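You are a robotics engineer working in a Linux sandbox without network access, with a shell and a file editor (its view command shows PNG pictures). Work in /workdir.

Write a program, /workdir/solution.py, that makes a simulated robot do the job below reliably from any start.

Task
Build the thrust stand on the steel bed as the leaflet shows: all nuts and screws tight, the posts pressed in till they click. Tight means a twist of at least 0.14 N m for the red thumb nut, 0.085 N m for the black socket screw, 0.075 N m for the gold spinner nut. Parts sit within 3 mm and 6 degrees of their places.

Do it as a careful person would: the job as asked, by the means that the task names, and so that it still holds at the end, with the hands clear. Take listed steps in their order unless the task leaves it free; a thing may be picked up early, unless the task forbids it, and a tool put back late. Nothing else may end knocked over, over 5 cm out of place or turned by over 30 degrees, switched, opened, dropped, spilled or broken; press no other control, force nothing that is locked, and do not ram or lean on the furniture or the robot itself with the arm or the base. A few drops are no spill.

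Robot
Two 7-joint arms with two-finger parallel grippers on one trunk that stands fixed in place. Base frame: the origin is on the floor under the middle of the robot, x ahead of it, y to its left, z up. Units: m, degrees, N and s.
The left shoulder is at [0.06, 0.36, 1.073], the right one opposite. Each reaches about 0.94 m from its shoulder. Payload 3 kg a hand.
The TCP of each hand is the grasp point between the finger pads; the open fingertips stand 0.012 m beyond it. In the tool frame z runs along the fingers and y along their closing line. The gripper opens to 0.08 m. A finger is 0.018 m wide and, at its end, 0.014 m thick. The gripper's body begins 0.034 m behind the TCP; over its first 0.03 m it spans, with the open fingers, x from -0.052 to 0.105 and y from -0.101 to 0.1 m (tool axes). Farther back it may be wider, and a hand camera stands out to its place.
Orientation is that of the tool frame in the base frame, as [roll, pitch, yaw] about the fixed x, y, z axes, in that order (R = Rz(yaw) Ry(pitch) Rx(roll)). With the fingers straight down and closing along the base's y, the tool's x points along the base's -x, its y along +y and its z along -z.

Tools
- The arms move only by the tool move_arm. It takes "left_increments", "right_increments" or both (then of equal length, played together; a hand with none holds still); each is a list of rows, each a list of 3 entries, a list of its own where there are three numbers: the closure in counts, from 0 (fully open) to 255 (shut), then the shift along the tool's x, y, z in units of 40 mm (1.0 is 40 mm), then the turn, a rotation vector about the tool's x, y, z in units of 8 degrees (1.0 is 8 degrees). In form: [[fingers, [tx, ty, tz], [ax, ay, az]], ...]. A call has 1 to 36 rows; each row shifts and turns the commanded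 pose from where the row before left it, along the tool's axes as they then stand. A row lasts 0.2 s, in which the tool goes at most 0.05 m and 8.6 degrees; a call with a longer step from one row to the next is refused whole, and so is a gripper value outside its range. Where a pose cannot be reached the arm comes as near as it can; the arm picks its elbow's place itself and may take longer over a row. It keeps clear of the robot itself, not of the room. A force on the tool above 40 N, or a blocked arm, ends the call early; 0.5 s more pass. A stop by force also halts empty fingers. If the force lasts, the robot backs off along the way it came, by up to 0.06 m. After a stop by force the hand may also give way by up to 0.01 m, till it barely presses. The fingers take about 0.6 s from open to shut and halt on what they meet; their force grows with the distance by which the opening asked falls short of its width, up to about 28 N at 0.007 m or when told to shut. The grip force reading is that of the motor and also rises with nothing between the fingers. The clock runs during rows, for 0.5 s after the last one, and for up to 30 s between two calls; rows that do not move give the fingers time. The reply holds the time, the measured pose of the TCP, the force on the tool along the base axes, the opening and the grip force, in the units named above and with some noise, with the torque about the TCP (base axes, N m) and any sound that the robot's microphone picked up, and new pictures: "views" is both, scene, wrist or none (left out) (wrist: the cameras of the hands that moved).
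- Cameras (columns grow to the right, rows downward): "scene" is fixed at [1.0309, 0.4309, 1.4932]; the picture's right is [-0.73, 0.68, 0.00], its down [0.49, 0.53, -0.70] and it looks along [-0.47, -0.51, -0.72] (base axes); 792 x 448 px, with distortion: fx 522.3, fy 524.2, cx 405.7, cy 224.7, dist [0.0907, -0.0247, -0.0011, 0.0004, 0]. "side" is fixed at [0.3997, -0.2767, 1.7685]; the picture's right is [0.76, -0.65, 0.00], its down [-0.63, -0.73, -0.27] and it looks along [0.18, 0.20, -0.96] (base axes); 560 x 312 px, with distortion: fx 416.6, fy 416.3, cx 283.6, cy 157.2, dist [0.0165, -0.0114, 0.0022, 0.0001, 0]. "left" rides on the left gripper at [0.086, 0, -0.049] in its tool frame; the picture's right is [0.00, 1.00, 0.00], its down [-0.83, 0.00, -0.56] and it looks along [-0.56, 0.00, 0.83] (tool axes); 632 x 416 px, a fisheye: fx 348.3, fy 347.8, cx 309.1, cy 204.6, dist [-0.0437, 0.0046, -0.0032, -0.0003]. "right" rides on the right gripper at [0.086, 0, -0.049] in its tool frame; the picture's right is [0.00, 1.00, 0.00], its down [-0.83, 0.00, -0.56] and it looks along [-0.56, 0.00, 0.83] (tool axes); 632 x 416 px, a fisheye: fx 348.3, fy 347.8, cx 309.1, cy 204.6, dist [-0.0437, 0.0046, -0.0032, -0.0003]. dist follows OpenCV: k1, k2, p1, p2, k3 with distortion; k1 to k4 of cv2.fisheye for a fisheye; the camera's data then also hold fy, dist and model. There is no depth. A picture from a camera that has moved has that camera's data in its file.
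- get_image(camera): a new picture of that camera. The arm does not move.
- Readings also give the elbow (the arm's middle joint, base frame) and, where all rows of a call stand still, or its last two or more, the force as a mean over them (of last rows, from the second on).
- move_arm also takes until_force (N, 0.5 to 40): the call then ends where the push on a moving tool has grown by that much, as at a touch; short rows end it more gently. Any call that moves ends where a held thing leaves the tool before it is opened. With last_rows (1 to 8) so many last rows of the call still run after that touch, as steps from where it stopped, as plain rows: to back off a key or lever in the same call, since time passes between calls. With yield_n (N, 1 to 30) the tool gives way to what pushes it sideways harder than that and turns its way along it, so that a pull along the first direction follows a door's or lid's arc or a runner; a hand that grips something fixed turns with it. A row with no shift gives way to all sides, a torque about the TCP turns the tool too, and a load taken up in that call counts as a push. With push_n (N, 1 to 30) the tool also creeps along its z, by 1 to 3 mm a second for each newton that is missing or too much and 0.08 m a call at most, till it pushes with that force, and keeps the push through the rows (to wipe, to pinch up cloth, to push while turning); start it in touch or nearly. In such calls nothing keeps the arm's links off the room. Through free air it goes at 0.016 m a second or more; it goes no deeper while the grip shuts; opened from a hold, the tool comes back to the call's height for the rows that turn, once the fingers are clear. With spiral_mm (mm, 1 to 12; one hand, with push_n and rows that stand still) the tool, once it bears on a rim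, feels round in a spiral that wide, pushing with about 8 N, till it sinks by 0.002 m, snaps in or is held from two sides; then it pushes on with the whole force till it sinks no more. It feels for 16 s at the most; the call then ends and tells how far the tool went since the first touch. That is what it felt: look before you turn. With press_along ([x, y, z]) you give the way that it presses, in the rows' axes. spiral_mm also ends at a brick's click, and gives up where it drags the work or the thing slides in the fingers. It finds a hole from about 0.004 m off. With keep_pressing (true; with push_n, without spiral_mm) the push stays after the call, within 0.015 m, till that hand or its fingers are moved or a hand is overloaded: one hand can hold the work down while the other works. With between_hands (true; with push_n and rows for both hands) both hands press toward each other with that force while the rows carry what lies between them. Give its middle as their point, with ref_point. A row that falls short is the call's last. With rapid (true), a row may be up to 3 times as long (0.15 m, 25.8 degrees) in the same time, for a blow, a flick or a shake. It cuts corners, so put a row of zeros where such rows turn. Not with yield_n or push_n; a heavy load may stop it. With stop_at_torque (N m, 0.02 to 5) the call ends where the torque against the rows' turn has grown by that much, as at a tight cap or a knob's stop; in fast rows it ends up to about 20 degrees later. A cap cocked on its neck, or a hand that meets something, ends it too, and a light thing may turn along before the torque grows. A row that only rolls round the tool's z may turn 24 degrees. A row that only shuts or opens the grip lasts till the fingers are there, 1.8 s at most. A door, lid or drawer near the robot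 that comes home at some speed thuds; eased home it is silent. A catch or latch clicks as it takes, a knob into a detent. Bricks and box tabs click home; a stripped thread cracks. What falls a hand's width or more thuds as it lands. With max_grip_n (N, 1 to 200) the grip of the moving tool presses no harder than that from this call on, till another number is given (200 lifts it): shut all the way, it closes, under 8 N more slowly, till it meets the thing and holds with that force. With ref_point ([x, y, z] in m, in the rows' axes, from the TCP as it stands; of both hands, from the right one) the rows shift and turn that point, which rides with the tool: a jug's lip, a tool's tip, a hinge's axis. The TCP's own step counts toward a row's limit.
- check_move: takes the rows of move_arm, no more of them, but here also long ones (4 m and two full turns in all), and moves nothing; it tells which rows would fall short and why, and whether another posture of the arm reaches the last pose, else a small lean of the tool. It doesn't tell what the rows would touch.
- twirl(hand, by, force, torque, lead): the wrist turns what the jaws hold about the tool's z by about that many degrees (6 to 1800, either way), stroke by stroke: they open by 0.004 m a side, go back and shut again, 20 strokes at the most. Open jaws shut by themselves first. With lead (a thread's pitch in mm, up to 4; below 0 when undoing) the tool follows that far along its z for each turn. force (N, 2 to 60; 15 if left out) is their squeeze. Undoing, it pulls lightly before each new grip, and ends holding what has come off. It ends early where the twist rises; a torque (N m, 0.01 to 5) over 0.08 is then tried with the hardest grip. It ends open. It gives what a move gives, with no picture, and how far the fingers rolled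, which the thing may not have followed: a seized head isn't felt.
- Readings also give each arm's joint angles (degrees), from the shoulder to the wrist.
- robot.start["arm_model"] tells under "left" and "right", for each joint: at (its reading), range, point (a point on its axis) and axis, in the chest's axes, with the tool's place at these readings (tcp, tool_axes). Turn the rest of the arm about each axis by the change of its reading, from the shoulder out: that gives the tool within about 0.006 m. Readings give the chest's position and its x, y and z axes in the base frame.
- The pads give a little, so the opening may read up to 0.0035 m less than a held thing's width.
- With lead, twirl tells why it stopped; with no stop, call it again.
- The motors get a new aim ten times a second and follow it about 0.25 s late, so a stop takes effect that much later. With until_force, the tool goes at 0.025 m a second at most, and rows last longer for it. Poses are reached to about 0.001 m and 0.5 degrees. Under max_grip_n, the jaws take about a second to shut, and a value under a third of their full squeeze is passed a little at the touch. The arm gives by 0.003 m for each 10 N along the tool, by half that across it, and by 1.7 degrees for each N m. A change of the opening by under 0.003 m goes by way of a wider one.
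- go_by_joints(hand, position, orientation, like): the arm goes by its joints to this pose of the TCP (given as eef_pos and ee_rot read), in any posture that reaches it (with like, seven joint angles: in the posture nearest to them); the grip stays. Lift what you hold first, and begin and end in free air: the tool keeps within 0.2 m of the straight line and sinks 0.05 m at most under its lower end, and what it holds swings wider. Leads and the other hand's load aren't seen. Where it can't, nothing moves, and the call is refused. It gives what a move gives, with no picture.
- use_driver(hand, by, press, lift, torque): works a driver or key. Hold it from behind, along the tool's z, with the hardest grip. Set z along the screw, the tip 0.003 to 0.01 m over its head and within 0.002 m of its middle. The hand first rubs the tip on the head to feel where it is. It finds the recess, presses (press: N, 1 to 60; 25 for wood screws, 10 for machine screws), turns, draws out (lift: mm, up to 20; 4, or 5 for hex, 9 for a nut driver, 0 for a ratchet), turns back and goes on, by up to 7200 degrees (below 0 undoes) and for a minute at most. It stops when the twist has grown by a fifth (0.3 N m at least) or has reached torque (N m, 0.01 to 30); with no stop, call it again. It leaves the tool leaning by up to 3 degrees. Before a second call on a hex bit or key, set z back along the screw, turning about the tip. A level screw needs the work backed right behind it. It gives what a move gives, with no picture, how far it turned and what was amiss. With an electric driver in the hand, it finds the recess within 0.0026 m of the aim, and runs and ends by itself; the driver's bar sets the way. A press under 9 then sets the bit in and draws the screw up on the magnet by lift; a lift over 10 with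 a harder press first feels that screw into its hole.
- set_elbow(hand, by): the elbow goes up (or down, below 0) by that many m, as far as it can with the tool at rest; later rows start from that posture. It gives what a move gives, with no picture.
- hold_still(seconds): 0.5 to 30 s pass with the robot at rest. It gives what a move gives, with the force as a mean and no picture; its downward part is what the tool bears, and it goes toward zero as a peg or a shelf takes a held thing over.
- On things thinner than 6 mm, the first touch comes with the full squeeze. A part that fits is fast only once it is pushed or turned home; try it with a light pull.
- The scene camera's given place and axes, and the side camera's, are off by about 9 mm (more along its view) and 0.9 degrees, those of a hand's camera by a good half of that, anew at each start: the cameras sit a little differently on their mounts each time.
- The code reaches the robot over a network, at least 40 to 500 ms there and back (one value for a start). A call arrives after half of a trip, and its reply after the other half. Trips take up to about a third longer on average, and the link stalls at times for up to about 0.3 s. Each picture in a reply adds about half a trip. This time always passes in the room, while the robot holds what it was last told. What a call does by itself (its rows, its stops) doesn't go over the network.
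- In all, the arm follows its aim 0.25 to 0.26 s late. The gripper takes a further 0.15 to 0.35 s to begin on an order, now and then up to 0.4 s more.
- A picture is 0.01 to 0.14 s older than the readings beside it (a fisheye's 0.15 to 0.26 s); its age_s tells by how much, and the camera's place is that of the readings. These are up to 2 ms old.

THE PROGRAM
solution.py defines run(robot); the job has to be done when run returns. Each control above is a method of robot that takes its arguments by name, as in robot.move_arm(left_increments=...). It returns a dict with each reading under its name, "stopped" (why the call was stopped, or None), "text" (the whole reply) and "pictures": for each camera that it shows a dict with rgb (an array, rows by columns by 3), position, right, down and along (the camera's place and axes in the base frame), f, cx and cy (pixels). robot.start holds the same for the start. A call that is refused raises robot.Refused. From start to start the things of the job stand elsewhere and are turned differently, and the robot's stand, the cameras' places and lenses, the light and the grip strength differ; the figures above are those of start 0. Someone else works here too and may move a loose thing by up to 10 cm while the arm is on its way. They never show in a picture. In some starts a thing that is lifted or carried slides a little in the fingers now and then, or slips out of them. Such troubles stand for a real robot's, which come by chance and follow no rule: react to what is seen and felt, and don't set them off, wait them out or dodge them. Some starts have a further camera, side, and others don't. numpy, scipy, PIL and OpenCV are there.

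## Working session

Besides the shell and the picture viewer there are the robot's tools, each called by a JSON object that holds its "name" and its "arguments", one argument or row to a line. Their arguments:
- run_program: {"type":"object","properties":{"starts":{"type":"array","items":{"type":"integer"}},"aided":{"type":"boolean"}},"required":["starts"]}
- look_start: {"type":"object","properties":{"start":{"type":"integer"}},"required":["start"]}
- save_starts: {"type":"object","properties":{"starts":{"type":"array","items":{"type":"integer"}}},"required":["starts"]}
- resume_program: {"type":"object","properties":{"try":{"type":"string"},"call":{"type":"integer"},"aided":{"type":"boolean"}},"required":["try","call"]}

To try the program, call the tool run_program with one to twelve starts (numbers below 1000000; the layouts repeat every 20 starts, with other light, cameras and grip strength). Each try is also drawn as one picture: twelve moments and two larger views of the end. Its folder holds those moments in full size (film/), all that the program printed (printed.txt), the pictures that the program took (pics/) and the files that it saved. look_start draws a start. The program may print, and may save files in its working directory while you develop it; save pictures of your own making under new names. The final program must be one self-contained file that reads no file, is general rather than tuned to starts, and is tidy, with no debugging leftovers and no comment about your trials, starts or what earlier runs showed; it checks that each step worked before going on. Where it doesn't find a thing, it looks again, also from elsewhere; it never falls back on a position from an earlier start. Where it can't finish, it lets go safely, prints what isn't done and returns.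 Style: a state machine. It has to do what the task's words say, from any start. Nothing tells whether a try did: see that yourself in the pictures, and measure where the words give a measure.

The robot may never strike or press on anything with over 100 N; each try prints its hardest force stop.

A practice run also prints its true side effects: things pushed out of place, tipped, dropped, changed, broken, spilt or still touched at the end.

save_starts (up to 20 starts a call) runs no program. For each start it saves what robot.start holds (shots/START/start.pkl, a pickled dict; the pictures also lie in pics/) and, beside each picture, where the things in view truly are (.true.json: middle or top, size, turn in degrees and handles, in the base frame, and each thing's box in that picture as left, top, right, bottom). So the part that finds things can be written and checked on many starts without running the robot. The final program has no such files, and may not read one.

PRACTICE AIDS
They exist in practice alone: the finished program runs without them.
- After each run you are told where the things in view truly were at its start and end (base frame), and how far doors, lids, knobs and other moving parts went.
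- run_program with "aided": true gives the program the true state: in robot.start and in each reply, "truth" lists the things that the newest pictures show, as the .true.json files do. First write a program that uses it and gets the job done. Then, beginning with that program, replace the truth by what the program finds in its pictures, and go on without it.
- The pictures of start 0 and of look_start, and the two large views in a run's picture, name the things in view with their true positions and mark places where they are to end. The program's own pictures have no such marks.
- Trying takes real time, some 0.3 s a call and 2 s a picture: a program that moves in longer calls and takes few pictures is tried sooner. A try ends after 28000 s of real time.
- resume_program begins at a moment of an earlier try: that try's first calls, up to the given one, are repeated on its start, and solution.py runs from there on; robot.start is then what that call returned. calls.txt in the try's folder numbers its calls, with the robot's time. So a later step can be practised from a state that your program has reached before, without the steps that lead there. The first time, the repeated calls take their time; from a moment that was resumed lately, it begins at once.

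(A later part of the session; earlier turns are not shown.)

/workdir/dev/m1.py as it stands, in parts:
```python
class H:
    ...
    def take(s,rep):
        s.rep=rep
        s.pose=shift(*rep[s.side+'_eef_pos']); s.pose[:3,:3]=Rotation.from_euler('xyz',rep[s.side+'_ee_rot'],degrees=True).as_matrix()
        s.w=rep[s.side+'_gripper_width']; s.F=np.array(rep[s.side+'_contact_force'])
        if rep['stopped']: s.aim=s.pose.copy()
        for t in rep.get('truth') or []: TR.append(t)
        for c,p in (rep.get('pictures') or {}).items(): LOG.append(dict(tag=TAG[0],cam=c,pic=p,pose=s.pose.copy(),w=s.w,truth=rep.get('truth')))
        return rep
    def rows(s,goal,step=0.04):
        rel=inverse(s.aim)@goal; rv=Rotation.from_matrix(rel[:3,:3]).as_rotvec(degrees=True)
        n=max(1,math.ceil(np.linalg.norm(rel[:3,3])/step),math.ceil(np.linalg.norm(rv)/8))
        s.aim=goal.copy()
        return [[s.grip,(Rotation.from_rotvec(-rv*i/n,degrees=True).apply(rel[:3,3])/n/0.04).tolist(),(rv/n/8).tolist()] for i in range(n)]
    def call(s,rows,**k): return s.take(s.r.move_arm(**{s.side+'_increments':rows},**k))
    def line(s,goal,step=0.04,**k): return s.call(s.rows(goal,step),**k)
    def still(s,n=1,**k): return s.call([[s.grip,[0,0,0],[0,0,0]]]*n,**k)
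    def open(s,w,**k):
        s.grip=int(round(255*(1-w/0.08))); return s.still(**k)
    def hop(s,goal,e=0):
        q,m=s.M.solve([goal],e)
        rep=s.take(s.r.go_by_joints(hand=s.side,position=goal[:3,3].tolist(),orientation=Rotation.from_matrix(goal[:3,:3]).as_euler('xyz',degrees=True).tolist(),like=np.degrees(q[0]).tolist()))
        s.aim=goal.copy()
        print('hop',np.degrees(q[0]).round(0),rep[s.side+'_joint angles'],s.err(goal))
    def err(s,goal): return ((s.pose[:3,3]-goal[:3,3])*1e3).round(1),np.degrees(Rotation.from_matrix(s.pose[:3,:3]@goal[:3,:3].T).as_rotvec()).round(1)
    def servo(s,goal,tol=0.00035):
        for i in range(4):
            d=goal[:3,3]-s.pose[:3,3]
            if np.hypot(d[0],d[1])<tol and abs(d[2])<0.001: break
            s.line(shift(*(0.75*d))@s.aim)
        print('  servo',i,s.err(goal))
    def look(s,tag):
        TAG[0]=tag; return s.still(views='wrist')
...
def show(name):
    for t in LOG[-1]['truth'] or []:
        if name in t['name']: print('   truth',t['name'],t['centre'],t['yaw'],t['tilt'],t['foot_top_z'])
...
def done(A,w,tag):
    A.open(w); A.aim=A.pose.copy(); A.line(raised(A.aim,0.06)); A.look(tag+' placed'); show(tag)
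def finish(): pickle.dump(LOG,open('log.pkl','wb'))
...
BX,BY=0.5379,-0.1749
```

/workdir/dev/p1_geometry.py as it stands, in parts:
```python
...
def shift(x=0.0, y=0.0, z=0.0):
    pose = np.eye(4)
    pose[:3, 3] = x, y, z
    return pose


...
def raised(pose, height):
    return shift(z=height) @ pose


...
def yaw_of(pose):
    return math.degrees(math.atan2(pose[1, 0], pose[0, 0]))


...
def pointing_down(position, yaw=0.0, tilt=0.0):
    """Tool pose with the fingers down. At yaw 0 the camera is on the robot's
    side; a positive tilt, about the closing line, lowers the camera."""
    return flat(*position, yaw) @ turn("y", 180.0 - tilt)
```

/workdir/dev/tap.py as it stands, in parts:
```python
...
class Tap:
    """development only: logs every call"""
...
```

```bash
cd /workdir/dev; cat > m4.py <<'EOF'
import os,sys,traceback
def now(name,near):
    c=[t for t in LOG[-1]['truth'] or [] if name in t['name']]
    return min(c,key=lambda t:np.hypot(t['centre'][0]-near[0],t['centre'][1]-near[1])) if c else None
def pick2(A,name,p,yaw,w,h=0.07,e=0,off=(0,0),top=0.93):
    p=np.array(p,float)
    A.grip=int(255*(1-w/0.08)); A.line(shift(z=max(0,top-A.aim[2,3]))@A.aim)
    G=pointing_down(p+[*off,0],yaw)
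    try: A.hop(raised(G,top-p[2]),e)
    except A.r.Refused: A.line(raised(G,top-p[2]))
    A.line(raised(G,h)); A.look(name+' hover'); show(name)
    t=now(name,p)
    if t and np.hypot(*(np.array(t['centre'][:2])-p[:2]))>0.002: print('MOVED',name,p,t); p[:2]=t['centre'][:2]; G=pointing_down(p+[*off,0],yaw)
    A.line(raised(G,0.02)); A.servo(raised(G,0.02))
    A.line(raised(A.aim,-0.02),step=0.01); print('  at',A.err(G))
    A.grip=255; A.still(); print('  gripped',A.w,A.err(G)); g=A.pose.copy()
    A.line(raised(A.aim,0.06),step=0.02); A.look(name+' held'); show(name)
def carry2(A,G,h,tag,top=0.93):
    A.line(shift(z=max(0,top-A.aim[2,3]))@A.aim)
    try: A.hop(raised(G,top-G[2,3]))
    except A.r.Refused: A.line(shift(0.1,0.05,0)@A.aim); A.hop(raised(G,top-G[2,3]))
    A.line(raised(G,h)); A.servo(raised(G,h)); A.look(tag+' over'); show(tag)
def setin(A,G,h,tol=0.003,sp=4):
    A.line(raised(A.aim,-h-0.004),until_force=3); print('touch',A.err(G),A.F)
    if A.pose[2,3]>G[2,3]+tol:
        A.still(4,push_n=8,spiral_mm=sp); print('spiral',A.err(G),A.F,A.rep['stopped'])
def twirls(A,G,lead,torque,force,tag,n=6):
    for k in range(n):
        r=A.take(A.r.twirl(hand='right',by=1800,lead=lead,torque=torque,force=force)); print('twirl',A.err(G)[0],A.F,A.w,r['stopped'])
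        A.aim=A.pose.copy(); A.grip=int(255*(1-A.w/0.08)); A.look(tag+' twirled'); show(tag)
        if r['stopped']: break
        A.line(pointing_down([G[0,3],G[1,3],max(A.pose[2,3],G[2,3])],yaw_of(A.pose)-180))
def probe(A,G,tag):
    A.line(pointing_down([G[0,3],G[1,3],max(A.pose[2,3],G[2,3])],yaw_of(A.pose)-180))
    w=A.w; A.grip=255; A.still()
    for k in range(6):
        r=A.call([[255,[0,0,0],[0,0,0.25]]]*2); r2=A.r.hold_still(seconds=1)
        print('probe',r['right_ee_rot'][2],r['right_moment'],r2['right_moment'])
    A.open(w); A.look(tag+' probed'); show(tag)
def run(robot):
    v=int(os.getcwd().split('start')[-1])//20; sys.stdout=open('out.txt','w',buffering=1)
    robot=Tap(robot)
    A=H(robot,'right'); L=H(robot,'left')
    force=[28,60,40,20,28,60][v%6]; tq=[0.2,0.2,0.17,0.17,0.25,0.17][v%6]
    try:
        L.line(shift(z=max(0,1.1-L.aim[2,3]))@L.aim)
        L.hop(pointing_down([0.30,0.62,1.15],0))
        pick2(A,'block',[0.396,-0.057,0.756],69,0.04)
        G=pointing_down([BX,BY+0.1055,0.766],90); carry2(A,G,0.052,'block'); setin(A,G,0.052,0.004); done(A,0.04,'block')
        pick2(A,'cell',[0.330,-0.170,0.756],81,0.04)
        G=pointing_down([BX,BY+0.0535,0.778],-90); carry2(A,G,0.04,'cell'); setin(A,G,0.04,0.004); done(A,0.04,'cell')
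        if v<6:
          for p,u in (([0.423,-0.182,0.7545],0.082),([0.381,0.057,0.7545],0.129)):
            pick2(A,'thumb',p,0,0.034)
            G=pointing_down([BX,BY+u,0.784+0.0145],0)
            carry2(A,G,0.018,'thumb')
            A.line(raised(A.aim,-0.018),until_force=3); print(A.err(G),A.F)
            twirls(A,G,1.0,tq,force,'thumb',5); probe(A,G,'thumb')
            done(A,0.034,'thumb')
        pick2(A,'motor',[0.342,-0.370,0.758],59,0.048,e=0.18)
        G=pointing_down([BX,BY,0.784-0.006+0.018],90); carry2(A,G,0.014,'motor'); setin(A,G,0.014); done(A,0.048,'motor')
        for p,u,yaw,py in (([0.409,-0.340,0.763],0.024,-90,-90),([0.515,-0.422,0.763],-0.024,90,175)):
            pick2(A,'screw',p,py,0.022,off=pointing_down([0,0,0],py)[:2,0]*0.002)
            G=pointing_down([BX,BY+u+np.sign(u)*0.002,0.784+0.023],yaw)
            carry2(A,G,0.014,'screw'); setin(A,G,0.014,0.003,3); done(A,0.02,'screw')
        pick2(A,'driver',[0.458,-0.427,0.872],0,0.045,0.07,top=0.97)
        z0=0.872-0.744
        for u in (0.024,-0.024):
            G=pointing_down([BX,BY+u,0.802+z0],0)
            carry2(A,G,0.006,'driver',0.98); show('screw')
            for k in range(5):
                r=A.take(robot.use_driver(hand='right',by=3600,press=10,lift=5,torque=[0.13,0.11,0.15][v%3])); print('driver',A.err(G),A.F,A.w,r['stopped']); A.aim=A.pose.copy()
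                A.look('driver on'); show('driver'); show('screw')
                if r['stopped']: break
                tip=A.pose@np.array([0,0,z0,1])
                A.line(pointing_down(tip[:3]+[0,0,z0],yaw_of(A.pose)-180))
            A.line(raised(A.aim,0.03))
        G=pointing_down([0.458,-0.427,0.872],0); carry2(A,G,0.05,'driver',0.98); setin(A,G,0.05); done(A,0.045,'driver')
        pick2(A,'propeller',[0.578,-0.377,0.7655],102,0.03,top=0.95)
        G=pointing_down([BX,BY,0.811+0.0125],90); carry2(A,G,0.022,'propeller'); setin(A,G,0.022,0.004); done(A,0.03,'propeller')
        pick2(A,'spinner',[0.63,-0.32,0.757],90,0.03)
        G=pointing_down([BX,BY,0.820+0.017],90); carry2(A,G,0.016,'spinner')
        A.line(raised(A.aim,-0.018),until_force=3); print(A.err(G),A.F)
        twirls(A,G,0.8,[0.11,0.13,0.1][v%3],force,'spinner',4); show('propeller'); probe(A,G,'spinner'); done(A,0.03,'spinner'); show('propeller')
        for y,a,yaw in ((0.135,-90,0),(0.09,30,90),(0.045,150,90)):
            pick2(A,'post',[0.44,y,0.808],90,0.028,top=0.95)
            G=pointing_down([BX+0.079*np.cos(np.radians(a)),BY+0.079*np.sin(np.radians(a)),0.806],yaw)
            carry2(A,G,0.014,'post',0.95)
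            A.line(raised(A.aim,-0.018),until_force=3); print('touch',A.err(G),A.F)
            if v%2: A.still(4,push_n=25,spiral_mm=3); print('spiral',A.err(G),A.F,A.rep['stopped'])
            else:
                for k in range(10):
                    A.call(A.rows(raised(A.aim,-0.0015))+[[255,[0,0,0],[0,0,0]]]*2); print('press',A.err(G)[0],A.F)
                    if A.rep['stopped'] or abs(A.F[2])>30: break
            A.look('post pressed'); show('post')
            A.line(raised(A.pose,0.0)); done(A,0.028,'post')
        c=np.array([0.5665,0.1161]); o=0.0712*np.array([np.cos(np.radians(196)),np.sin(np.radians(196))])
        pick2(A,'guard ring',[0.573,0.118,0.755],106,0.025,off=c+o-[0.573,0.118])
        G=pointing_down([BX+0.0712*np.cos(np.radians(210)),BY+0.0712*np.sin(np.radians(210)),0.823],120)
        carry2(A,G,0.02,'guard ring'); setin(A,G,0.02); done(A,0.025,'guard ring')
        for yaw in (0,90,-90):
            T=pointing_down([BX,BY,0.92],yaw); A.hop(T); A.look('end')
    except Exception: traceback.print_exc()
    finally: finish()
EOF
cat p1_geometry.py p4_arm.py tap.py m1.py m4.py > ../solution.py; python3 -m py_compile ../solution.py
```

```text
(no output)
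```

{"name": "run_program", "arguments": {
  "starts": [11,31,51,71,91,111],
  "aided": true
}}

```text
start 11: the program ran to its end; ended at 1210 s after 472 calls; force stops 5, the hardest at 47 N; side effects: none; picture: runs/011_start11/film.png
truly, at the start (base frame, m): brass spacer block middle [0.396, -0.057, 0.746], turned -111.0 degrees; load cell middle [0.33, -0.17, 0.753], turned 81.0 degrees; mounted motor middle [0.342, -0.37, 0.764], turned -121.0 degrees; pink propeller middle [0.578, -0.377, 0.757], turned -78.0 degrees; guard ring middle [0.573, 0.118, 0.748], turned 16.0 degrees; red thumb nut middle [0.423, -0.182, 0.747], turned -84.0 degrees; red thumb nut middle [0.381, 0.057, 0.747], turned 19.0 degrees; black socket screw middle [0.515, -0.422, 0.749], turned -112.0 degrees; black socket screw middle [0.409, -0.34, 0.749], turned 85.0 degrees; guard post middle [0.44, 0.135, 0.784], turned -90.0 degrees; guard post middle [0.44, 0.09, 0.784], turned -90.0 degrees; guard post middle [0.44, 0.045, 0.784], turned -90.0 degrees; gold spinner nut middle [0.63, -0.32, 0.751], turned 87.0 degrees; blue hex driver middle [0.458, -0.427, 0.815], turned -90.0 degrees; leaflet middle [0.791, -0.228, 0.873], turned -94.0 degrees; steel bed middle [0.538, -0.145, 0.768], turned -90.0 degrees
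truly, at the end (base frame, m): brass spacer block middle [0.537, -0.071, 0.756], turned -90.0 degrees; load cell middle [0.536, -0.122, 0.775], turned -91.0 degrees; mounted motor middle [0.535, -0.176, 0.8], turned -91.0 degrees; pink propeller middle [0.535, -0.176, 0.814], turned -88.0 degrees; guard ring middle [0.541, -0.177, 0.808], turned 29.0 degrees; red thumb nut middle [0.536, -0.094, 0.791], turned -103.0 degrees; red thumb nut middle [0.537, -0.047, 0.791], turned -101.0 degrees; black socket screw middle [0.535, -0.2, 0.787], turned -11.0 degrees; guard post middle [0.498, -0.32, 0.747], turned 64.0 degrees; guard post middle [0.604, -0.139, 0.782], turned -91.0 degrees; guard post middle [0.467, -0.138, 0.782], turned -91.0 degrees; gold spinner nut middle [0.631, -0.32, 0.751], turned 87.0 degrees; steel bed middle [0.536, -0.145, 0.768], turned -91.0 degrees; leaflet middle [0.793, -0.229, 0.873], turned -93.0 degrees; blue hex driver middle [0.459, -0.428, 0.816], turned -119.0 degrees; teal mailer front wall middle [0.358, 0.59, 0.741], turned to 0.0 degrees (shut 90.0, open 0.0)
truly, parts that move: teal mailer front wall turns from 90 (shut) to 0 (open) degrees: 0 at the start, 0 to 0 on the way, 0 at the end; teal mailer right inner wall turns from 90 (shut) to 0 (open) degrees: -0 at the start, -0 to -0 on the way, -0 at the end

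start 31: the program ran to its end; ended at 1076 s after 414 calls; force stops 10, the hardest at 56 N; side effects: none; picture: runs/011_start31/film.png
truly, at the start (base frame, m): brass spacer block middle [0.396, -0.057, 0.746], turned -111.0 degrees; load cell middle [0.33, -0.17, 0.753], turned 81.0 degrees; mounted motor middle [0.342, -0.37, 0.764], turned -121.0 degrees; pink propeller middle [0.578, -0.377, 0.757], turned -78.0 degrees; guard ring middle [0.573, 0.118, 0.748], turned 16.0 degrees; red thumb nut middle [0.423, -0.182, 0.747], turned -84.0 degrees; red thumb nut middle [0.381, 0.057, 0.747], turned 19.0 degrees; black socket screw middle [0.515, -0.422, 0.749], turned -112.0 degrees; black socket screw middle [0.409, -0.34, 0.749], turned 85.0 degrees; guard post middle [0.44, 0.135, 0.784], turned -90.0 degrees; guard post middle [0.44, 0.09, 0.784], turned -90.0 degrees; guard post middle [0.44, 0.045, 0.784], turned -90.0 degrees; gold spinner nut middle [0.63, -0.32, 0.751], turned 87.0 degrees; blue hex driver middle [0.458, -0.427, 0.815], turned -90.0 degrees; steel bed middle [0.538, -0.145, 0.768], turned -90.0 degrees; boxed receiver middle [0.463, 0.32, 0.748], turned -170.0 degrees
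truly, at the end (base frame, m): brass spacer block middle [0.536, -0.07, 0.756], turned -90.0 degrees; load cell middle [0.537, -0.121, 0.775], turned -90.0 degrees; mounted motor middle [0.537, -0.175, 0.8], turned -90.0 degrees; pink propeller middle [0.473, -0.284, 0.744], turned 175.0 degrees; guard ring middle [0.542, -0.168, 0.823], turned 32.0 degrees; red thumb nut middle [0.536, -0.093, 0.791], turned -84.0 degrees; red thumb nut middle [0.536, -0.046, 0.791], turned -3.0 degrees; black socket screw middle [0.558, -0.487, 0.744], turned 52.0 degrees; black socket screw middle [0.537, -0.151, 0.792], turned -103.0 degrees; guard post middle [0.536, -0.254, 0.78], turned -179.0 degrees; guard post middle [0.604, -0.136, 0.782], turned -92.0 degrees; guard post middle [0.468, -0.135, 0.78], turned -91.0 degrees; gold spinner nut middle [0.633, -0.319, 0.751], turned 88.0 degrees; steel bed middle [0.536, -0.145, 0.768], turned -90.0 degrees; leaflet middle [0.793, -0.228, 0.873], turned -93.0 degrees; blue hex driver middle [0.495, -0.449, 0.751], turned 127.0 degrees
truly, parts that move: teal mailer front wall turns from 90 (shut) to 0 (open) degrees: 0 at the start, 0 to 0 on the way, 0 at the end; teal mailer right inner wall turns from 90 (shut) to 0 (open) degrees: -0 at the start, -0 to -0 on the way, -0 at the end

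start 51: the program ran to its end; ended at 1210 s after 466 calls; force stops 5, the hardest at 45 N; side effects: none; picture: runs/011_start51/film.png
truly, at the start (base frame, m): brass spacer block middle [0.396, -0.056, 0.746], turned -111.0 degrees; load cell middle [0.33, -0.17, 0.753], turned 81.0 degrees; mounted motor middle [0.342, -0.37, 0.764], turned -121.0 degrees; pink propeller middle [0.578, -0.377, 0.757], turned -78.0 degrees; guard ring middle [0.573, 0.118, 0.748], turned 16.0 degrees; red thumb nut middle [0.423, -0.182, 0.747], turned -84.0 degrees; red thumb nut middle [0.381, 0.057, 0.747], turned 19.0 degrees; black socket screw middle [0.515, -0.422, 0.749], turned -112.0 degrees; black socket screw middle [0.409, -0.34, 0.749], turned 85.0 degrees; guard post middle [0.44, 0.135, 0.784], turned -90.0 degrees; guard post middle [0.44, 0.09, 0.784], turned -90.0 degrees; guard post middle [0.44, 0.045, 0.784], turned -90.0 degrees; gold spinner nut middle [0.63, -0.32, 0.751], turned 87.0 degrees; blue hex driver middle [0.458, -0.427, 0.815], turned -90.0 degrees; steel bed middle [0.538, -0.144, 0.768], turned -90.0 degrees; boxed receiver middle [0.463, 0.32, 0.748], turned -170.0 degrees
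truly, at the end (base frame, m): brass spacer block middle [0.537, -0.078, 0.756], turned -89.0 degrees; load cell middle [0.537, -0.13, 0.775], turned -89.0 degrees; mounted motor middle [0.538, -0.184, 0.8], turned -89.0 degrees; pink propeller middle [0.474, -0.157, 0.758], turned 52.0 degrees; guard ring middle [0.503, -0.168, 0.798], turned 37.0 degrees; red thumb nut middle [0.537, -0.102, 0.791], turned 153.0 degrees; red thumb nut middle [0.536, -0.055, 0.791], turned -2.0 degrees; black socket screw middle [0.514, -0.412, 0.744], turned -132.0 degrees; black socket screw middle [0.538, -0.16, 0.787], turned -129.0 degrees; guard post middle [0.52, -0.253, 0.778], turned -161.0 degrees; guard post middle [0.583, -0.166, 0.757], turned -41.0 degrees; guard post middle [0.384, -0.16, 0.747], turned 36.0 degrees; gold spinner nut middle [0.574, -0.124, 0.761], turned -168.0 degrees; steel bed middle [0.537, -0.154, 0.768], turned -89.0 degrees; leaflet middle [0.797, -0.228, 0.873], turned -93.0 degrees; blue hex driver middle [0.482, -0.481, 0.751], turned 125.0 degrees
truly, parts that move: teal mailer front wall turns from 90 (shut) to 0 (open) degrees: 0 at the start, 0 to 0 on the way, 0 at the end; teal mailer right inner wall turns from 90 (shut) to 0 (open) degrees: -0 at the start, -0 to -0 on the way, -0 at the end

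start 71: the program ran to its end; ended at 1486 s after 468 calls; force stops 5, the hardest at 53 N; side effects: none; picture: runs/011_start71/film.png
truly, at the start (base frame, m): brass spacer block middle [0.396, -0.057, 0.746], turned -111.0 degrees; load cell middle [0.33, -0.17, 0.753], turned 81.0 degrees; mounted motor middle [0.342, -0.37, 0.764], turned -121.0 degrees; pink propeller middle [0.578, -0.377, 0.757], turned -78.0 degrees; guard ring middle [0.573, 0.118, 0.748], turned 16.0 degrees; red thumb nut middle [0.423, -0.182, 0.747], turned -84.0 degrees; red thumb nut middle [0.381, 0.057, 0.747], turned 19.0 degrees; black socket screw middle [0.515, -0.422, 0.749], turned -112.0 degrees; black socket screw middle [0.409, -0.34, 0.749], turned 85.0 degrees; guard post middle [0.44, 0.135, 0.784], turned -90.0 degrees; guard post middle [0.44, 0.09, 0.784], turned -90.0 degrees; guard post middle [0.44, 0.045, 0.784], turned -90.0 degrees; gold spinner nut middle [0.63, -0.32, 0.751], turned 87.0 degrees; blue hex driver middle [0.458, -0.427, 0.815], turned -90.0 degrees; leaflet middle [0.791, -0.228, 0.873], turned -94.0 degrees; steel bed middle [0.538, -0.145, 0.768], turned -90.0 degrees
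truly, at the end (base frame, m): brass spacer block middle [0.337, -0.024, 0.746], turned -96.0 degrees; load cell middle [0.537, -0.121, 0.772], turned -90.0 degrees; mounted motor middle [0.538, -0.174, 0.8], turned -90.0 degrees; pink propeller middle [0.538, -0.172, 0.814], turned -105.0 degrees; guard ring middle [0.543, -0.171, 0.814], turned 30.0 degrees; red thumb nut middle [0.537, -0.093, 0.791], turned 168.0 degrees; red thumb nut middle [0.537, -0.046, 0.791], turned 0.0 degrees; black socket screw middle [0.538, -0.198, 0.792], turned -140.0 degrees; black socket screw middle [0.537, -0.15, 0.786], turned -173.0 degrees; guard post middle [0.538, -0.254, 0.78], turned -180.0 degrees; guard post middle [0.605, -0.135, 0.78], turned -73.0 degrees; guard post middle [0.469, -0.136, 0.78], turned -89.0 degrees; gold spinner nut middle [0.633, -0.32, 0.751], turned 86.0 degrees; steel bed middle [0.537, -0.144, 0.768], turned -90.0 degrees; leaflet middle [0.792, -0.228, 0.873], turned -93.0 degrees; blue hex driver middle [0.458, -0.429, 0.816], turned -119.0 degrees
truly, parts that move: teal mailer front wall turns from 90 (shut) to 0 (open) degrees: 0 at the start, 0 to 0 on the way, 0 at the end; teal mailer right inner wall turns from 90 (shut) to 0 (open) degrees: -0 at the start, -0 to -0 on the way, -0 at the end

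start 91: the program ran to its end; ended at 1296 s after 462 calls; force stops 5, the hardest at 56 N; side effects: none; picture: runs/011_start91/film.png
truly, at the start (base frame, m): brass spacer block middle [0.396, -0.057, 0.746], turned -111.0 degrees; load cell middle [0.33, -0.17, 0.753], turned 81.0 degrees; mounted motor middle [0.342, -0.37, 0.764], turned -121.0 degrees; pink propeller middle [0.578, -0.377, 0.757], turned -78.0 degrees; guard ring middle [0.573, 0.118, 0.748], turned 16.0 degrees; red thumb nut middle [0.423, -0.182, 0.747], turned -84.0 degrees; red thumb nut middle [0.381, 0.057, 0.747], turned 19.0 degrees; black socket screw middle [0.515, -0.422, 0.749], turned -112.0 degrees; black socket screw middle [0.409, -0.34, 0.749], turned 85.0 degrees; guard post middle [0.44, 0.135, 0.784], turned -90.0 degrees; guard post middle [0.44, 0.09, 0.784], turned -90.0 degrees; guard post middle [0.44, 0.045, 0.784], turned -90.0 degrees; gold spinner nut middle [0.63, -0.32, 0.751], turned 87.0 degrees; blue hex driver middle [0.458, -0.427, 0.815], turned -90.0 degrees; leaflet middle [0.791, -0.228, 0.873], turned -94.0 degrees; steel bed middle [0.538, -0.145, 0.768], turned -90.0 degrees
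truly, at the end (base frame, m): brass spacer block middle [0.537, -0.069, 0.756], turned -90.0 degrees; load cell middle [0.537, -0.121, 0.775], turned -90.0 degrees; mounted motor middle [0.538, -0.175, 0.8], turned -90.0 degrees; pink propeller middle [0.538, -0.175, 0.814], turned -92.0 degrees; guard ring middle [0.543, -0.172, 0.814], turned 31.0 degrees; red thumb nut middle [0.537, -0.093, 0.791], turned -105.0 degrees; red thumb nut middle [0.537, -0.046, 0.791], turned -107.0 degrees; black socket screw middle [0.538, -0.198, 0.787], turned -32.0 degrees; black socket screw middle [0.538, -0.15, 0.792], turned -71.0 degrees; guard post middle [0.538, -0.254, 0.78], turned 180.0 degrees; guard post middle [0.606, -0.135, 0.78], turned -90.0 degrees; guard post middle [0.469, -0.136, 0.78], turned -90.0 degrees; gold spinner nut middle [0.538, -0.175, 0.833], turned 107.0 degrees; steel bed middle [0.538, -0.145, 0.768], turned -90.0 degrees; leaflet middle [0.795, -0.228, 0.873], turned -93.0 degrees; blue hex driver middle [0.459, -0.426, 0.816], turned -108.0 degrees
truly, parts that move: teal mailer front wall turns from 90 (shut) to 0 (open) degrees: 0 at the start, 0 to 0 on the way, 0 at the end; teal mailer right inner wall turns from 90 (shut) to 0 (open) degrees: -0 at the start, -0 to -0 on the way, -0 at the end

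start 111: the program ran to its end; ended at 1374 s after 445 calls; force stops 2, the hardest at 43 N; side effects: none; picture: runs/011_start111/film.png
truly, at the start (base frame, m): brass spacer block middle [0.396, -0.056, 0.746], turned -111.0 degrees; load cell middle [0.33, -0.17, 0.753], turned 81.0 degrees; mounted motor middle [0.342, -0.37, 0.764], turned -121.0 degrees; pink propeller middle [0.578, -0.377, 0.757], turned -78.0 degrees; guard ring middle [0.573, 0.118, 0.748], turned 16.0 degrees; red thumb nut middle [0.423, -0.182, 0.747], turned -84.0 degrees; red thumb nut middle [0.381, 0.057, 0.747], turned 19.0 degrees; black socket screw middle [0.515, -0.422, 0.749], turned -112.0 degrees; black socket screw middle [0.409, -0.34, 0.749], turned 85.0 degrees; guard post middle [0.44, 0.135, 0.784], turned -90.0 degrees; guard post middle [0.44, 0.09, 0.784], turned -90.0 degrees; guard post middle [0.44, 0.045, 0.784], turned -90.0 degrees; gold spinner nut middle [0.63, -0.32, 0.751], turned 87.0 degrees; blue hex driver middle [0.458, -0.427, 0.815], turned -90.0 degrees; leaflet middle [0.791, -0.228, 0.873], turned -94.0 degrees; steel bed middle [0.538, -0.144, 0.768], turned -90.0 degrees
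truly, at the end (base frame, m): brass spacer block middle [0.537, -0.068, 0.756], turned -90.0 degrees; load cell middle [0.537, -0.121, 0.775], turned -90.0 degrees; mounted motor middle [0.537, -0.174, 0.8], turned -90.0 degrees; pink propeller middle [0.537, -0.174, 0.814], turned -96.0 degrees; guard ring middle [0.543, -0.171, 0.817], turned 30.0 degrees; red thumb nut middle [0.537, -0.092, 0.791], turned -111.0 degrees; red thumb nut middle [0.537, -0.045, 0.791], turned -11.0 degrees; black socket screw middle [0.537, -0.199, 0.787], turned -36.0 degrees; guard post middle [0.529, -0.257, 0.788], turned -179.0 degrees; guard post middle [0.605, -0.135, 0.78], turned -90.0 degrees; guard post middle [0.469, -0.135, 0.78], turned -90.0 degrees; gold spinner nut middle [0.537, -0.174, 0.83], turned -155.0 degrees; steel bed middle [0.537, -0.144, 0.768], turned -90.0 degrees; leaflet middle [0.799, -0.228, 0.873], turned -93.0 degrees; blue hex driver middle [0.459, -0.429, 0.816], turned -99.0 degrees; teal mailer front wall middle [0.358, 0.59, 0.741], turned to 0.0 degrees (shut 90.0, open 0.0)
truly, parts that move: teal mailer front wall turns from 90 (shut) to 0 (open) degrees: 0 at the start, 0 to 0 on the way, 0 at the end; teal mailer right inner wall turns from 90 (shut) to 0 (open) degrees: -0 at the start, -0 to -0 on the way, -0 at the end
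```

```bash
cd /workdir/runs; for s in 11 31 51 71 91 111; do echo == $s; grep -E "^twirl|^driver|MOVED|^probe" 011_start$s/out.txt | sed 's/array//g; s/  */ /g' | awk '/^probe/{n++; if(n%6==0) print; next}{print}' | cut -c1-170; done
```

```text
== 11
twirl [-0.3 -0.1 3. ] [-0.2 0.4 0.4] 0.031 None
twirl [-0.6 -0.5 1.2] [ 0.1 -0.1 -0.6] 0.0302 None
twirl [-0.6 -0.1 -0.2] [-0.5 0. 0.1] 0.0302 the twist at the wrist rose to the torque asked for
probe -166.2 [0.01, 0.01, 0.11] [-0.03, 0.03, 0.04]
twirl [ 0. -0.8 8.9] [ 0.6 -0.6 -0.3] 0.03 None
twirl [-0.5 -0.4 7. ] [0. 0.1 0.2] 0.0308 None
twirl [-0.7 0.1 6.3] [0.2 0.3 0. ] 0.0295 the twist at the wrist rose to the torque asked for
probe -140.9 [0.01, -0.04, 0.04] [0.1, 0.09, -0.06]
MOVED driver [ 0.458 -0.427 0.872] {'name': 'blue hex driver', 'centre': [0.456, -0.427, 0.816], 'size': [0.026, 0.023, 0.143], 'yaw': -94.0, 'tilt': 2, 'foot_top_z': [0.
driver (([ 1.2, -0.4, -1.3]), ([-0.9, 1. , 90.9])) [ 0.2 0.5 -0.1] 0.0257 the bit has found no recess
driver (([-2.6, -1.4, 0.7]), ([ 1.2, 0.7, -65.3])) [ 0. -0.5 -0.1] 0.0257 None
driver (([-0.6, -0.7, -1.1]), ([ 0.2, 1.4, -67.6])) [ 0.6 0. -1.1] 0.0257 None
driver (([-0.3, -0.1, -2.2]), ([ 0.2, 0.6, -68.3])) [ 0. 0.2 -0.4] 0.0257 None
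driver (([ -0.7, -1.2, -10.5]), ([ 0.6, 0.6, -69.6])) [ 1.1 -1.1 1.2] 0.0256 the twist has grown
twirl [-0.1 -0.7 0.2] [-0.3 -1. -0.6] 0.0 the jaws are shut, and hold nothing
probe -113.8 [-0.01, 0.01, -0.01] [0.0, 0.03, 0.0]
== 31
twirl [-0.1 0. 4. ] [ 0. -0.4 -0.1] 0.0308 None
twirl [-0.2 0.3 2.5] [ 0.3 -0.2 -0.1] 0.0308 None
twirl [-0.8 -0.2 1.8] [ 0.2 -0.4 0.6] 0.0299 the twist at the wrist rose to the torque asked for
probe -156.4 [-0.01, 0.01, 0.01] [-0.1, 0.01, -0.1]
twirl [-0.9 -0. 2.7] [-0.6 -0.8 0.4] 0.0311 None
twirl [-0.9 0.5 -0.1] [-0.6 -0.3 -0.2] 0.0311 None
twirl [-1.8 0.1 0.2] [0.5 0.1 0.3] 0.0309 None
twirl [-0.5 0.4 0. ] [-0.1 0. 0.2] 0.0309 the twist at the wrist rose to the torque asked for
probe 166.6 [-0.13, 0.0, -0.02] [-0.09, -0.01, -0.06]
MOVED driver [ 0.458 -0.427 0.872] {'name': 'blue hex driver', 'centre': [0.456, -0.427, 0.816], 'size': [0.026, 0.023, 0.143], 'yaw': -92.0, 'tilt': 2, 'foot_top_z': [0.
driver (([ 0.6, 0.3, -1.8]), ([-0.8, 0.8, 96.6])) [0.4 0.1 0.4] 0.0261 the bit has found no recess
driver (([ -3.9, 1.4, -52.3]), ([ 2.5, -4.4, 113.2])) [-0.5 -0.4 0. ] 0.0259 the bit has found no recess
MOVED propeller [ 0.578 -0.377 0.7655] {'name': 'pink propeller', 'centre': [0.476, -0.275, 0.747], 'size': [0.127, 0.018, 0.009], 'yaw': 168.0, 'tilt': 157, 'foot_top_z'
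twirl [ 0.1 -0.3 -0.6] [-0.2 -0.5 -0.6] 0.0001 the jaws are shut, and hold nothing
probe -114.0 [0.02, 0.0, -0.01] [-0.03, 0.0, -0.02]
== 51
twirl [-0.1 0. 10.4] [ 0.2 -0.6 0.1] 0.0308 None
twirl [-0.5 0.4 7.9] [-0.3 0. -0.4] 0.0292 None
twirl [-0.9 0.1 7.7] [ 0.6 -0.2 -0.2] 0.0292 the twist at the wrist rose to the torque asked for
probe -152.4 [0.13, 0.07, 0.02] [-0.03, 0.03, 0.03]
twirl [-1.3 0.4 1.4] [ 0.5 -0.3 0.5] 0.0311 None
twirl [-1. 0.9 -1.7] [-0.5 -0.1 -0.2] 0.0311 None
twirl [-1.8 0.3 -0.2] [-0.4 1. 0. ] 0.0301 the twist at the wrist rose to the torque asked for
probe -152.0 [0.06, 0.02, 0.13] [-0.07, -0.02, 0.13]
MOVED driver [ 0.458 -0.427 0.872] {'name': 'blue hex driver', 'centre': [0.456, -0.427, 0.816], 'size': [0.026, 0.023, 0.143], 'yaw': -91.0, 'tilt': 2, 'foot_top_z': [0.
driver (([-0.9, 1.3, 1.8]), ([ 0.1, 0.9, -65. ])) [ 0.2 0.1 -0.8] 0.0259 None
driver (([-2. , 0.3, 0.4]), ([ 0.4, 0.7, -57.5])) [-0.3 -0.2 0.6] 0.0259 None
driver (([-1.8, 0.3, -1.8]), ([ 0.2, 0.5, -63.1])) [-0.2 -0.6 -1.1] 0.0259 None
driver (([ 0.7, 0.6, -9.4]), ([-0. , 0.8, -9.1])) [-0.3 -0.1 0.9] 0.0259 the twist has grown
driver (([ -7.1, -5.8, -44.3]), ([ -2.6, -9.8, -58.6])) [-1.1 -0.4 -2.4] 0.0261 None
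driver (([ -0.2, -5.3, -37.2]), ([ 13.6, -1.4, 147.9])) [-0.2 0.1 -0.7] 0.0258 the bit has slid off the head
twirl [-0.5 1.9 1.6] [ 0.3 -0.3 -0.5] 0.0001 the grip shut on nothing
probe -143.7 [0.01, 0.04, -0.01] [-0.03, 0.02, 0.01]
== 71
twirl [-0.5 0.1 10. ] [ 0.4 -0.2 -0.1] 0.0307 None
twirl [-0.6 0.2 8.2] [-0.2 0.2 0.3] 0.0307 None
twirl [-0.6 0.4 7.4] [-0.5 0.7 0.2] 0.0295 the twist at the wrist rose to the torque asked for
probe -143.4 [-0.01, 0.04, 0.05] [-0.05, -0.01, -0.01]
twirl [-2.2 -0.1 11.9] [ 0.2 0.1 -0.6] 0.0298 None
twirl [-1.8 0.2 9.7] [0.4 0.2 0.2] 0.0298 None
twirl [-3.4 4.7 10.5] [ 0. 0. -1.2] 0.0298 None
twirl [-1.8 -2. 10.1] [ 0.5 -0.7 0.2] 0.0298 None
twirl [-2.2 0.1 9.1] [-1.1 -0.7 0.3] 0.0298 None
probe 169.1 [-0.03, 0.03, 0.04] [-0.06, 0.0, -0.1]
MOVED driver [ 0.458 -0.427 0.872] {'name': 'blue hex driver', 'centre': [0.456, -0.427, 0.816], 'size': [0.026, 0.023, 0.143], 'yaw': -95.0, 'tilt': 2, 'foot_top_z': [0.
driver (([-0.2, 2.4, -2.5]), ([ -0.3, 0.4, -60.1])) [ 0. 0.2 -0.5] 0.0256 None
driver (([-1.1, 0.2, -4.6]), ([ 0.1, 0.6, -59.4])) [ 0.3 0.5 -0.6] 0.0256 None
driver (([ -0.8, 1.3, -12.8]), ([ -0.2, 0.3, -39.7])) [-0.8 0.4 0.1] 0.0255 the twist has grown
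driver (([-0.8, -0.3, 1.3]), ([ 1.6, 0.1, -67.4])) [-0.3 -0.1 -0.8] 0.0255 None
driver (([-5.9, -8.8, -8.1]), ([ 0.3, 0.2, -55.1])) [ 0.2 1. -0.7] 0.0254 None
driver (([ -5.5, -11.6, -21.5]), ([ 0.7, -0. , 129.4])) [ 0.3 -0.6 -0.4] 0.025 the bit has slid off the head
twirl [ 0.1 -0.2 -0.7] [0.4 0.2 1.1] 0.0 the jaws are shut, and hold nothing
probe -114.0 [0.0, -0.04, -0.01] [0.01, 0.01, 0.01]
== 91
twirl [0.1 0.3 4.4] [-0.3 0.1 -0.7] 0.0301 None
twirl [-0.5 -0.5 3.1] [-0.3 0. 0. ] 0.0301 None
twirl [-1. -0.2 3.7] [ 0.3 0.3 -0.5] 0.0301 None
twirl [-1.2 0. 3.4] [-0.3 0.1 0.1] 0.0305 the twist at the wrist rose to the torque asked for
probe -174.9 [-0.05, -0.05, -0.02] [-0.02, 0.03, 0.01]
twirl [-1.4 -0.2 9.7] [0. 0.1 0.5] 0.0305 None
twirl [-1.1 0.1 7.2] [ 0.6 -0.6 -0.3] 0.0295 None
twirl [-1.7 -0.2 5.9] [ 0.4 -0.3 0. ] 0.0294 the twist at the wrist rose to the torque asked for
probe -172.2 [0.01, -0.01, 0.09] [-0.1, -0.02, 0.07]
MOVED driver [ 0.458 -0.427 0.872] {'name': 'blue hex driver', 'centre': [0.456, -0.427, 0.816], 'size': [0.026, 0.023, 0.143], 'yaw': -95.0, 'tilt': 2, 'foot_top_z': [0.
driver (([ 0.3, -1. , -4.7]), ([ -0.4, 0.3, 114.7])) [ 0.3 -0.3 -0.7] 0.0258 the bit has found no recess
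driver (([ 0.7, -0.7, -0.2]), ([ 0.4, 1.6, -62.3])) [-1.1 -0.4 -1.1] 0.0255 None
driver (([-1.5, 0.9, -2.5]), ([ 0.5, 0.9, -64.1])) [ 1.1 -0.3 -1.4] 0.0255 None
driver (([-0.7, -0.2, -3.7]), ([ 0.2, 1.6, -62.2])) [ 0.7 -0.1 -0.8] 0.0254 None
driver (([ 1.2, 0.5, -10. ]), ([-0.8, 1.1, 93.2])) [-0.8 0.7 3.4] 0.0254 the twist has grown
twirl [ 0.6 0.4 19.3] [-0.5 -0.9 1.5] 0.0 the force on the tool passed its limit at 40 N (the readings are from after the stop); the commanded pose is now the measured on
probe 128.1 [0.0, -0.07, -0.02] [-0.01, 0.03, -0.02]
== 111
twirl [0.2 0.6 3.5] [ 0.5 0.6 -0.3] 0.0311 None
twirl [-0.2 0. 0.8] [-0.2 1.5 0.4] 0.0299 None
twirl [-0.8 0. 0. ] [-0.3 -0.2 -0.3] 0.0299 the twist at the wrist rose to the torque asked for
probe -161.0 [-0.02, -0.03, 0.29] [0.12, -0.01, 0.12]
twirl [-0.4 0.6 2.3] [ 0.3 -0.1 0.4] 0.03 None
twirl [-1. 0.6 -1. ] [-0.4 0. 0.1] 0.03 None
twirl [-1.2 0.4 0.2] [0.4 0.9 0.3] 0.0298 the twist at the wrist rose to the torque asked for
probe -155.2 [0.05, 0.04, 0.23] [-0.02, -0.01, 0.02]
MOVED driver [ 0.458 -0.427 0.872] {'name': 'blue hex driver', 'centre': [0.456, -0.427, 0.816], 'size': [0.026, 0.023, 0.143], 'yaw': -93.0, 'tilt': 2, 'foot_top_z': [0.
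driver (([ 0.4, 0.1, -2.4]), ([ -1.1, 0.7, 115. ])) [-1. 1.3 0.7] 0.026 the bit has found no recess
driver (([-1.3, -1.2, 0.7]), ([ 0.7, 1.1, -64.9])) [ 0.4 -0.4 -1. ] 0.026 None
driver (([-0.2, 0.4, -1.3]), ([ 0.4, 0.6, -61.2])) [-0.4 -0.3 0. ] 0.0255 None
driver (([-0.1, 0.2, -3.4]), ([ -0.1, 0.9, -63.9])) [-0.7 0. -0.2] 0.0255 None
driver (([ 0.7, -1.5, -10.2]), ([ 0.6, 1. , -33.3])) [0.7 1.1 0. ] 0.0255 the twist has grown
twirl [-0.1 -0.2 2. ] [-0.3 0.3 -0.6] 0.0243 None
twirl [-0.1 0.3 0.6] [-0.1 0.3 -0.2] 0.0245 None
twirl [0.1 0.4 0.8] [ 0.9 -0.3 -0.3] 0.0245 the twist at the wrist rose to the torque asked for
probe -156.4 [-0.03, 0.0, 0.14] [-0.04, -0.01, 0.11]
```

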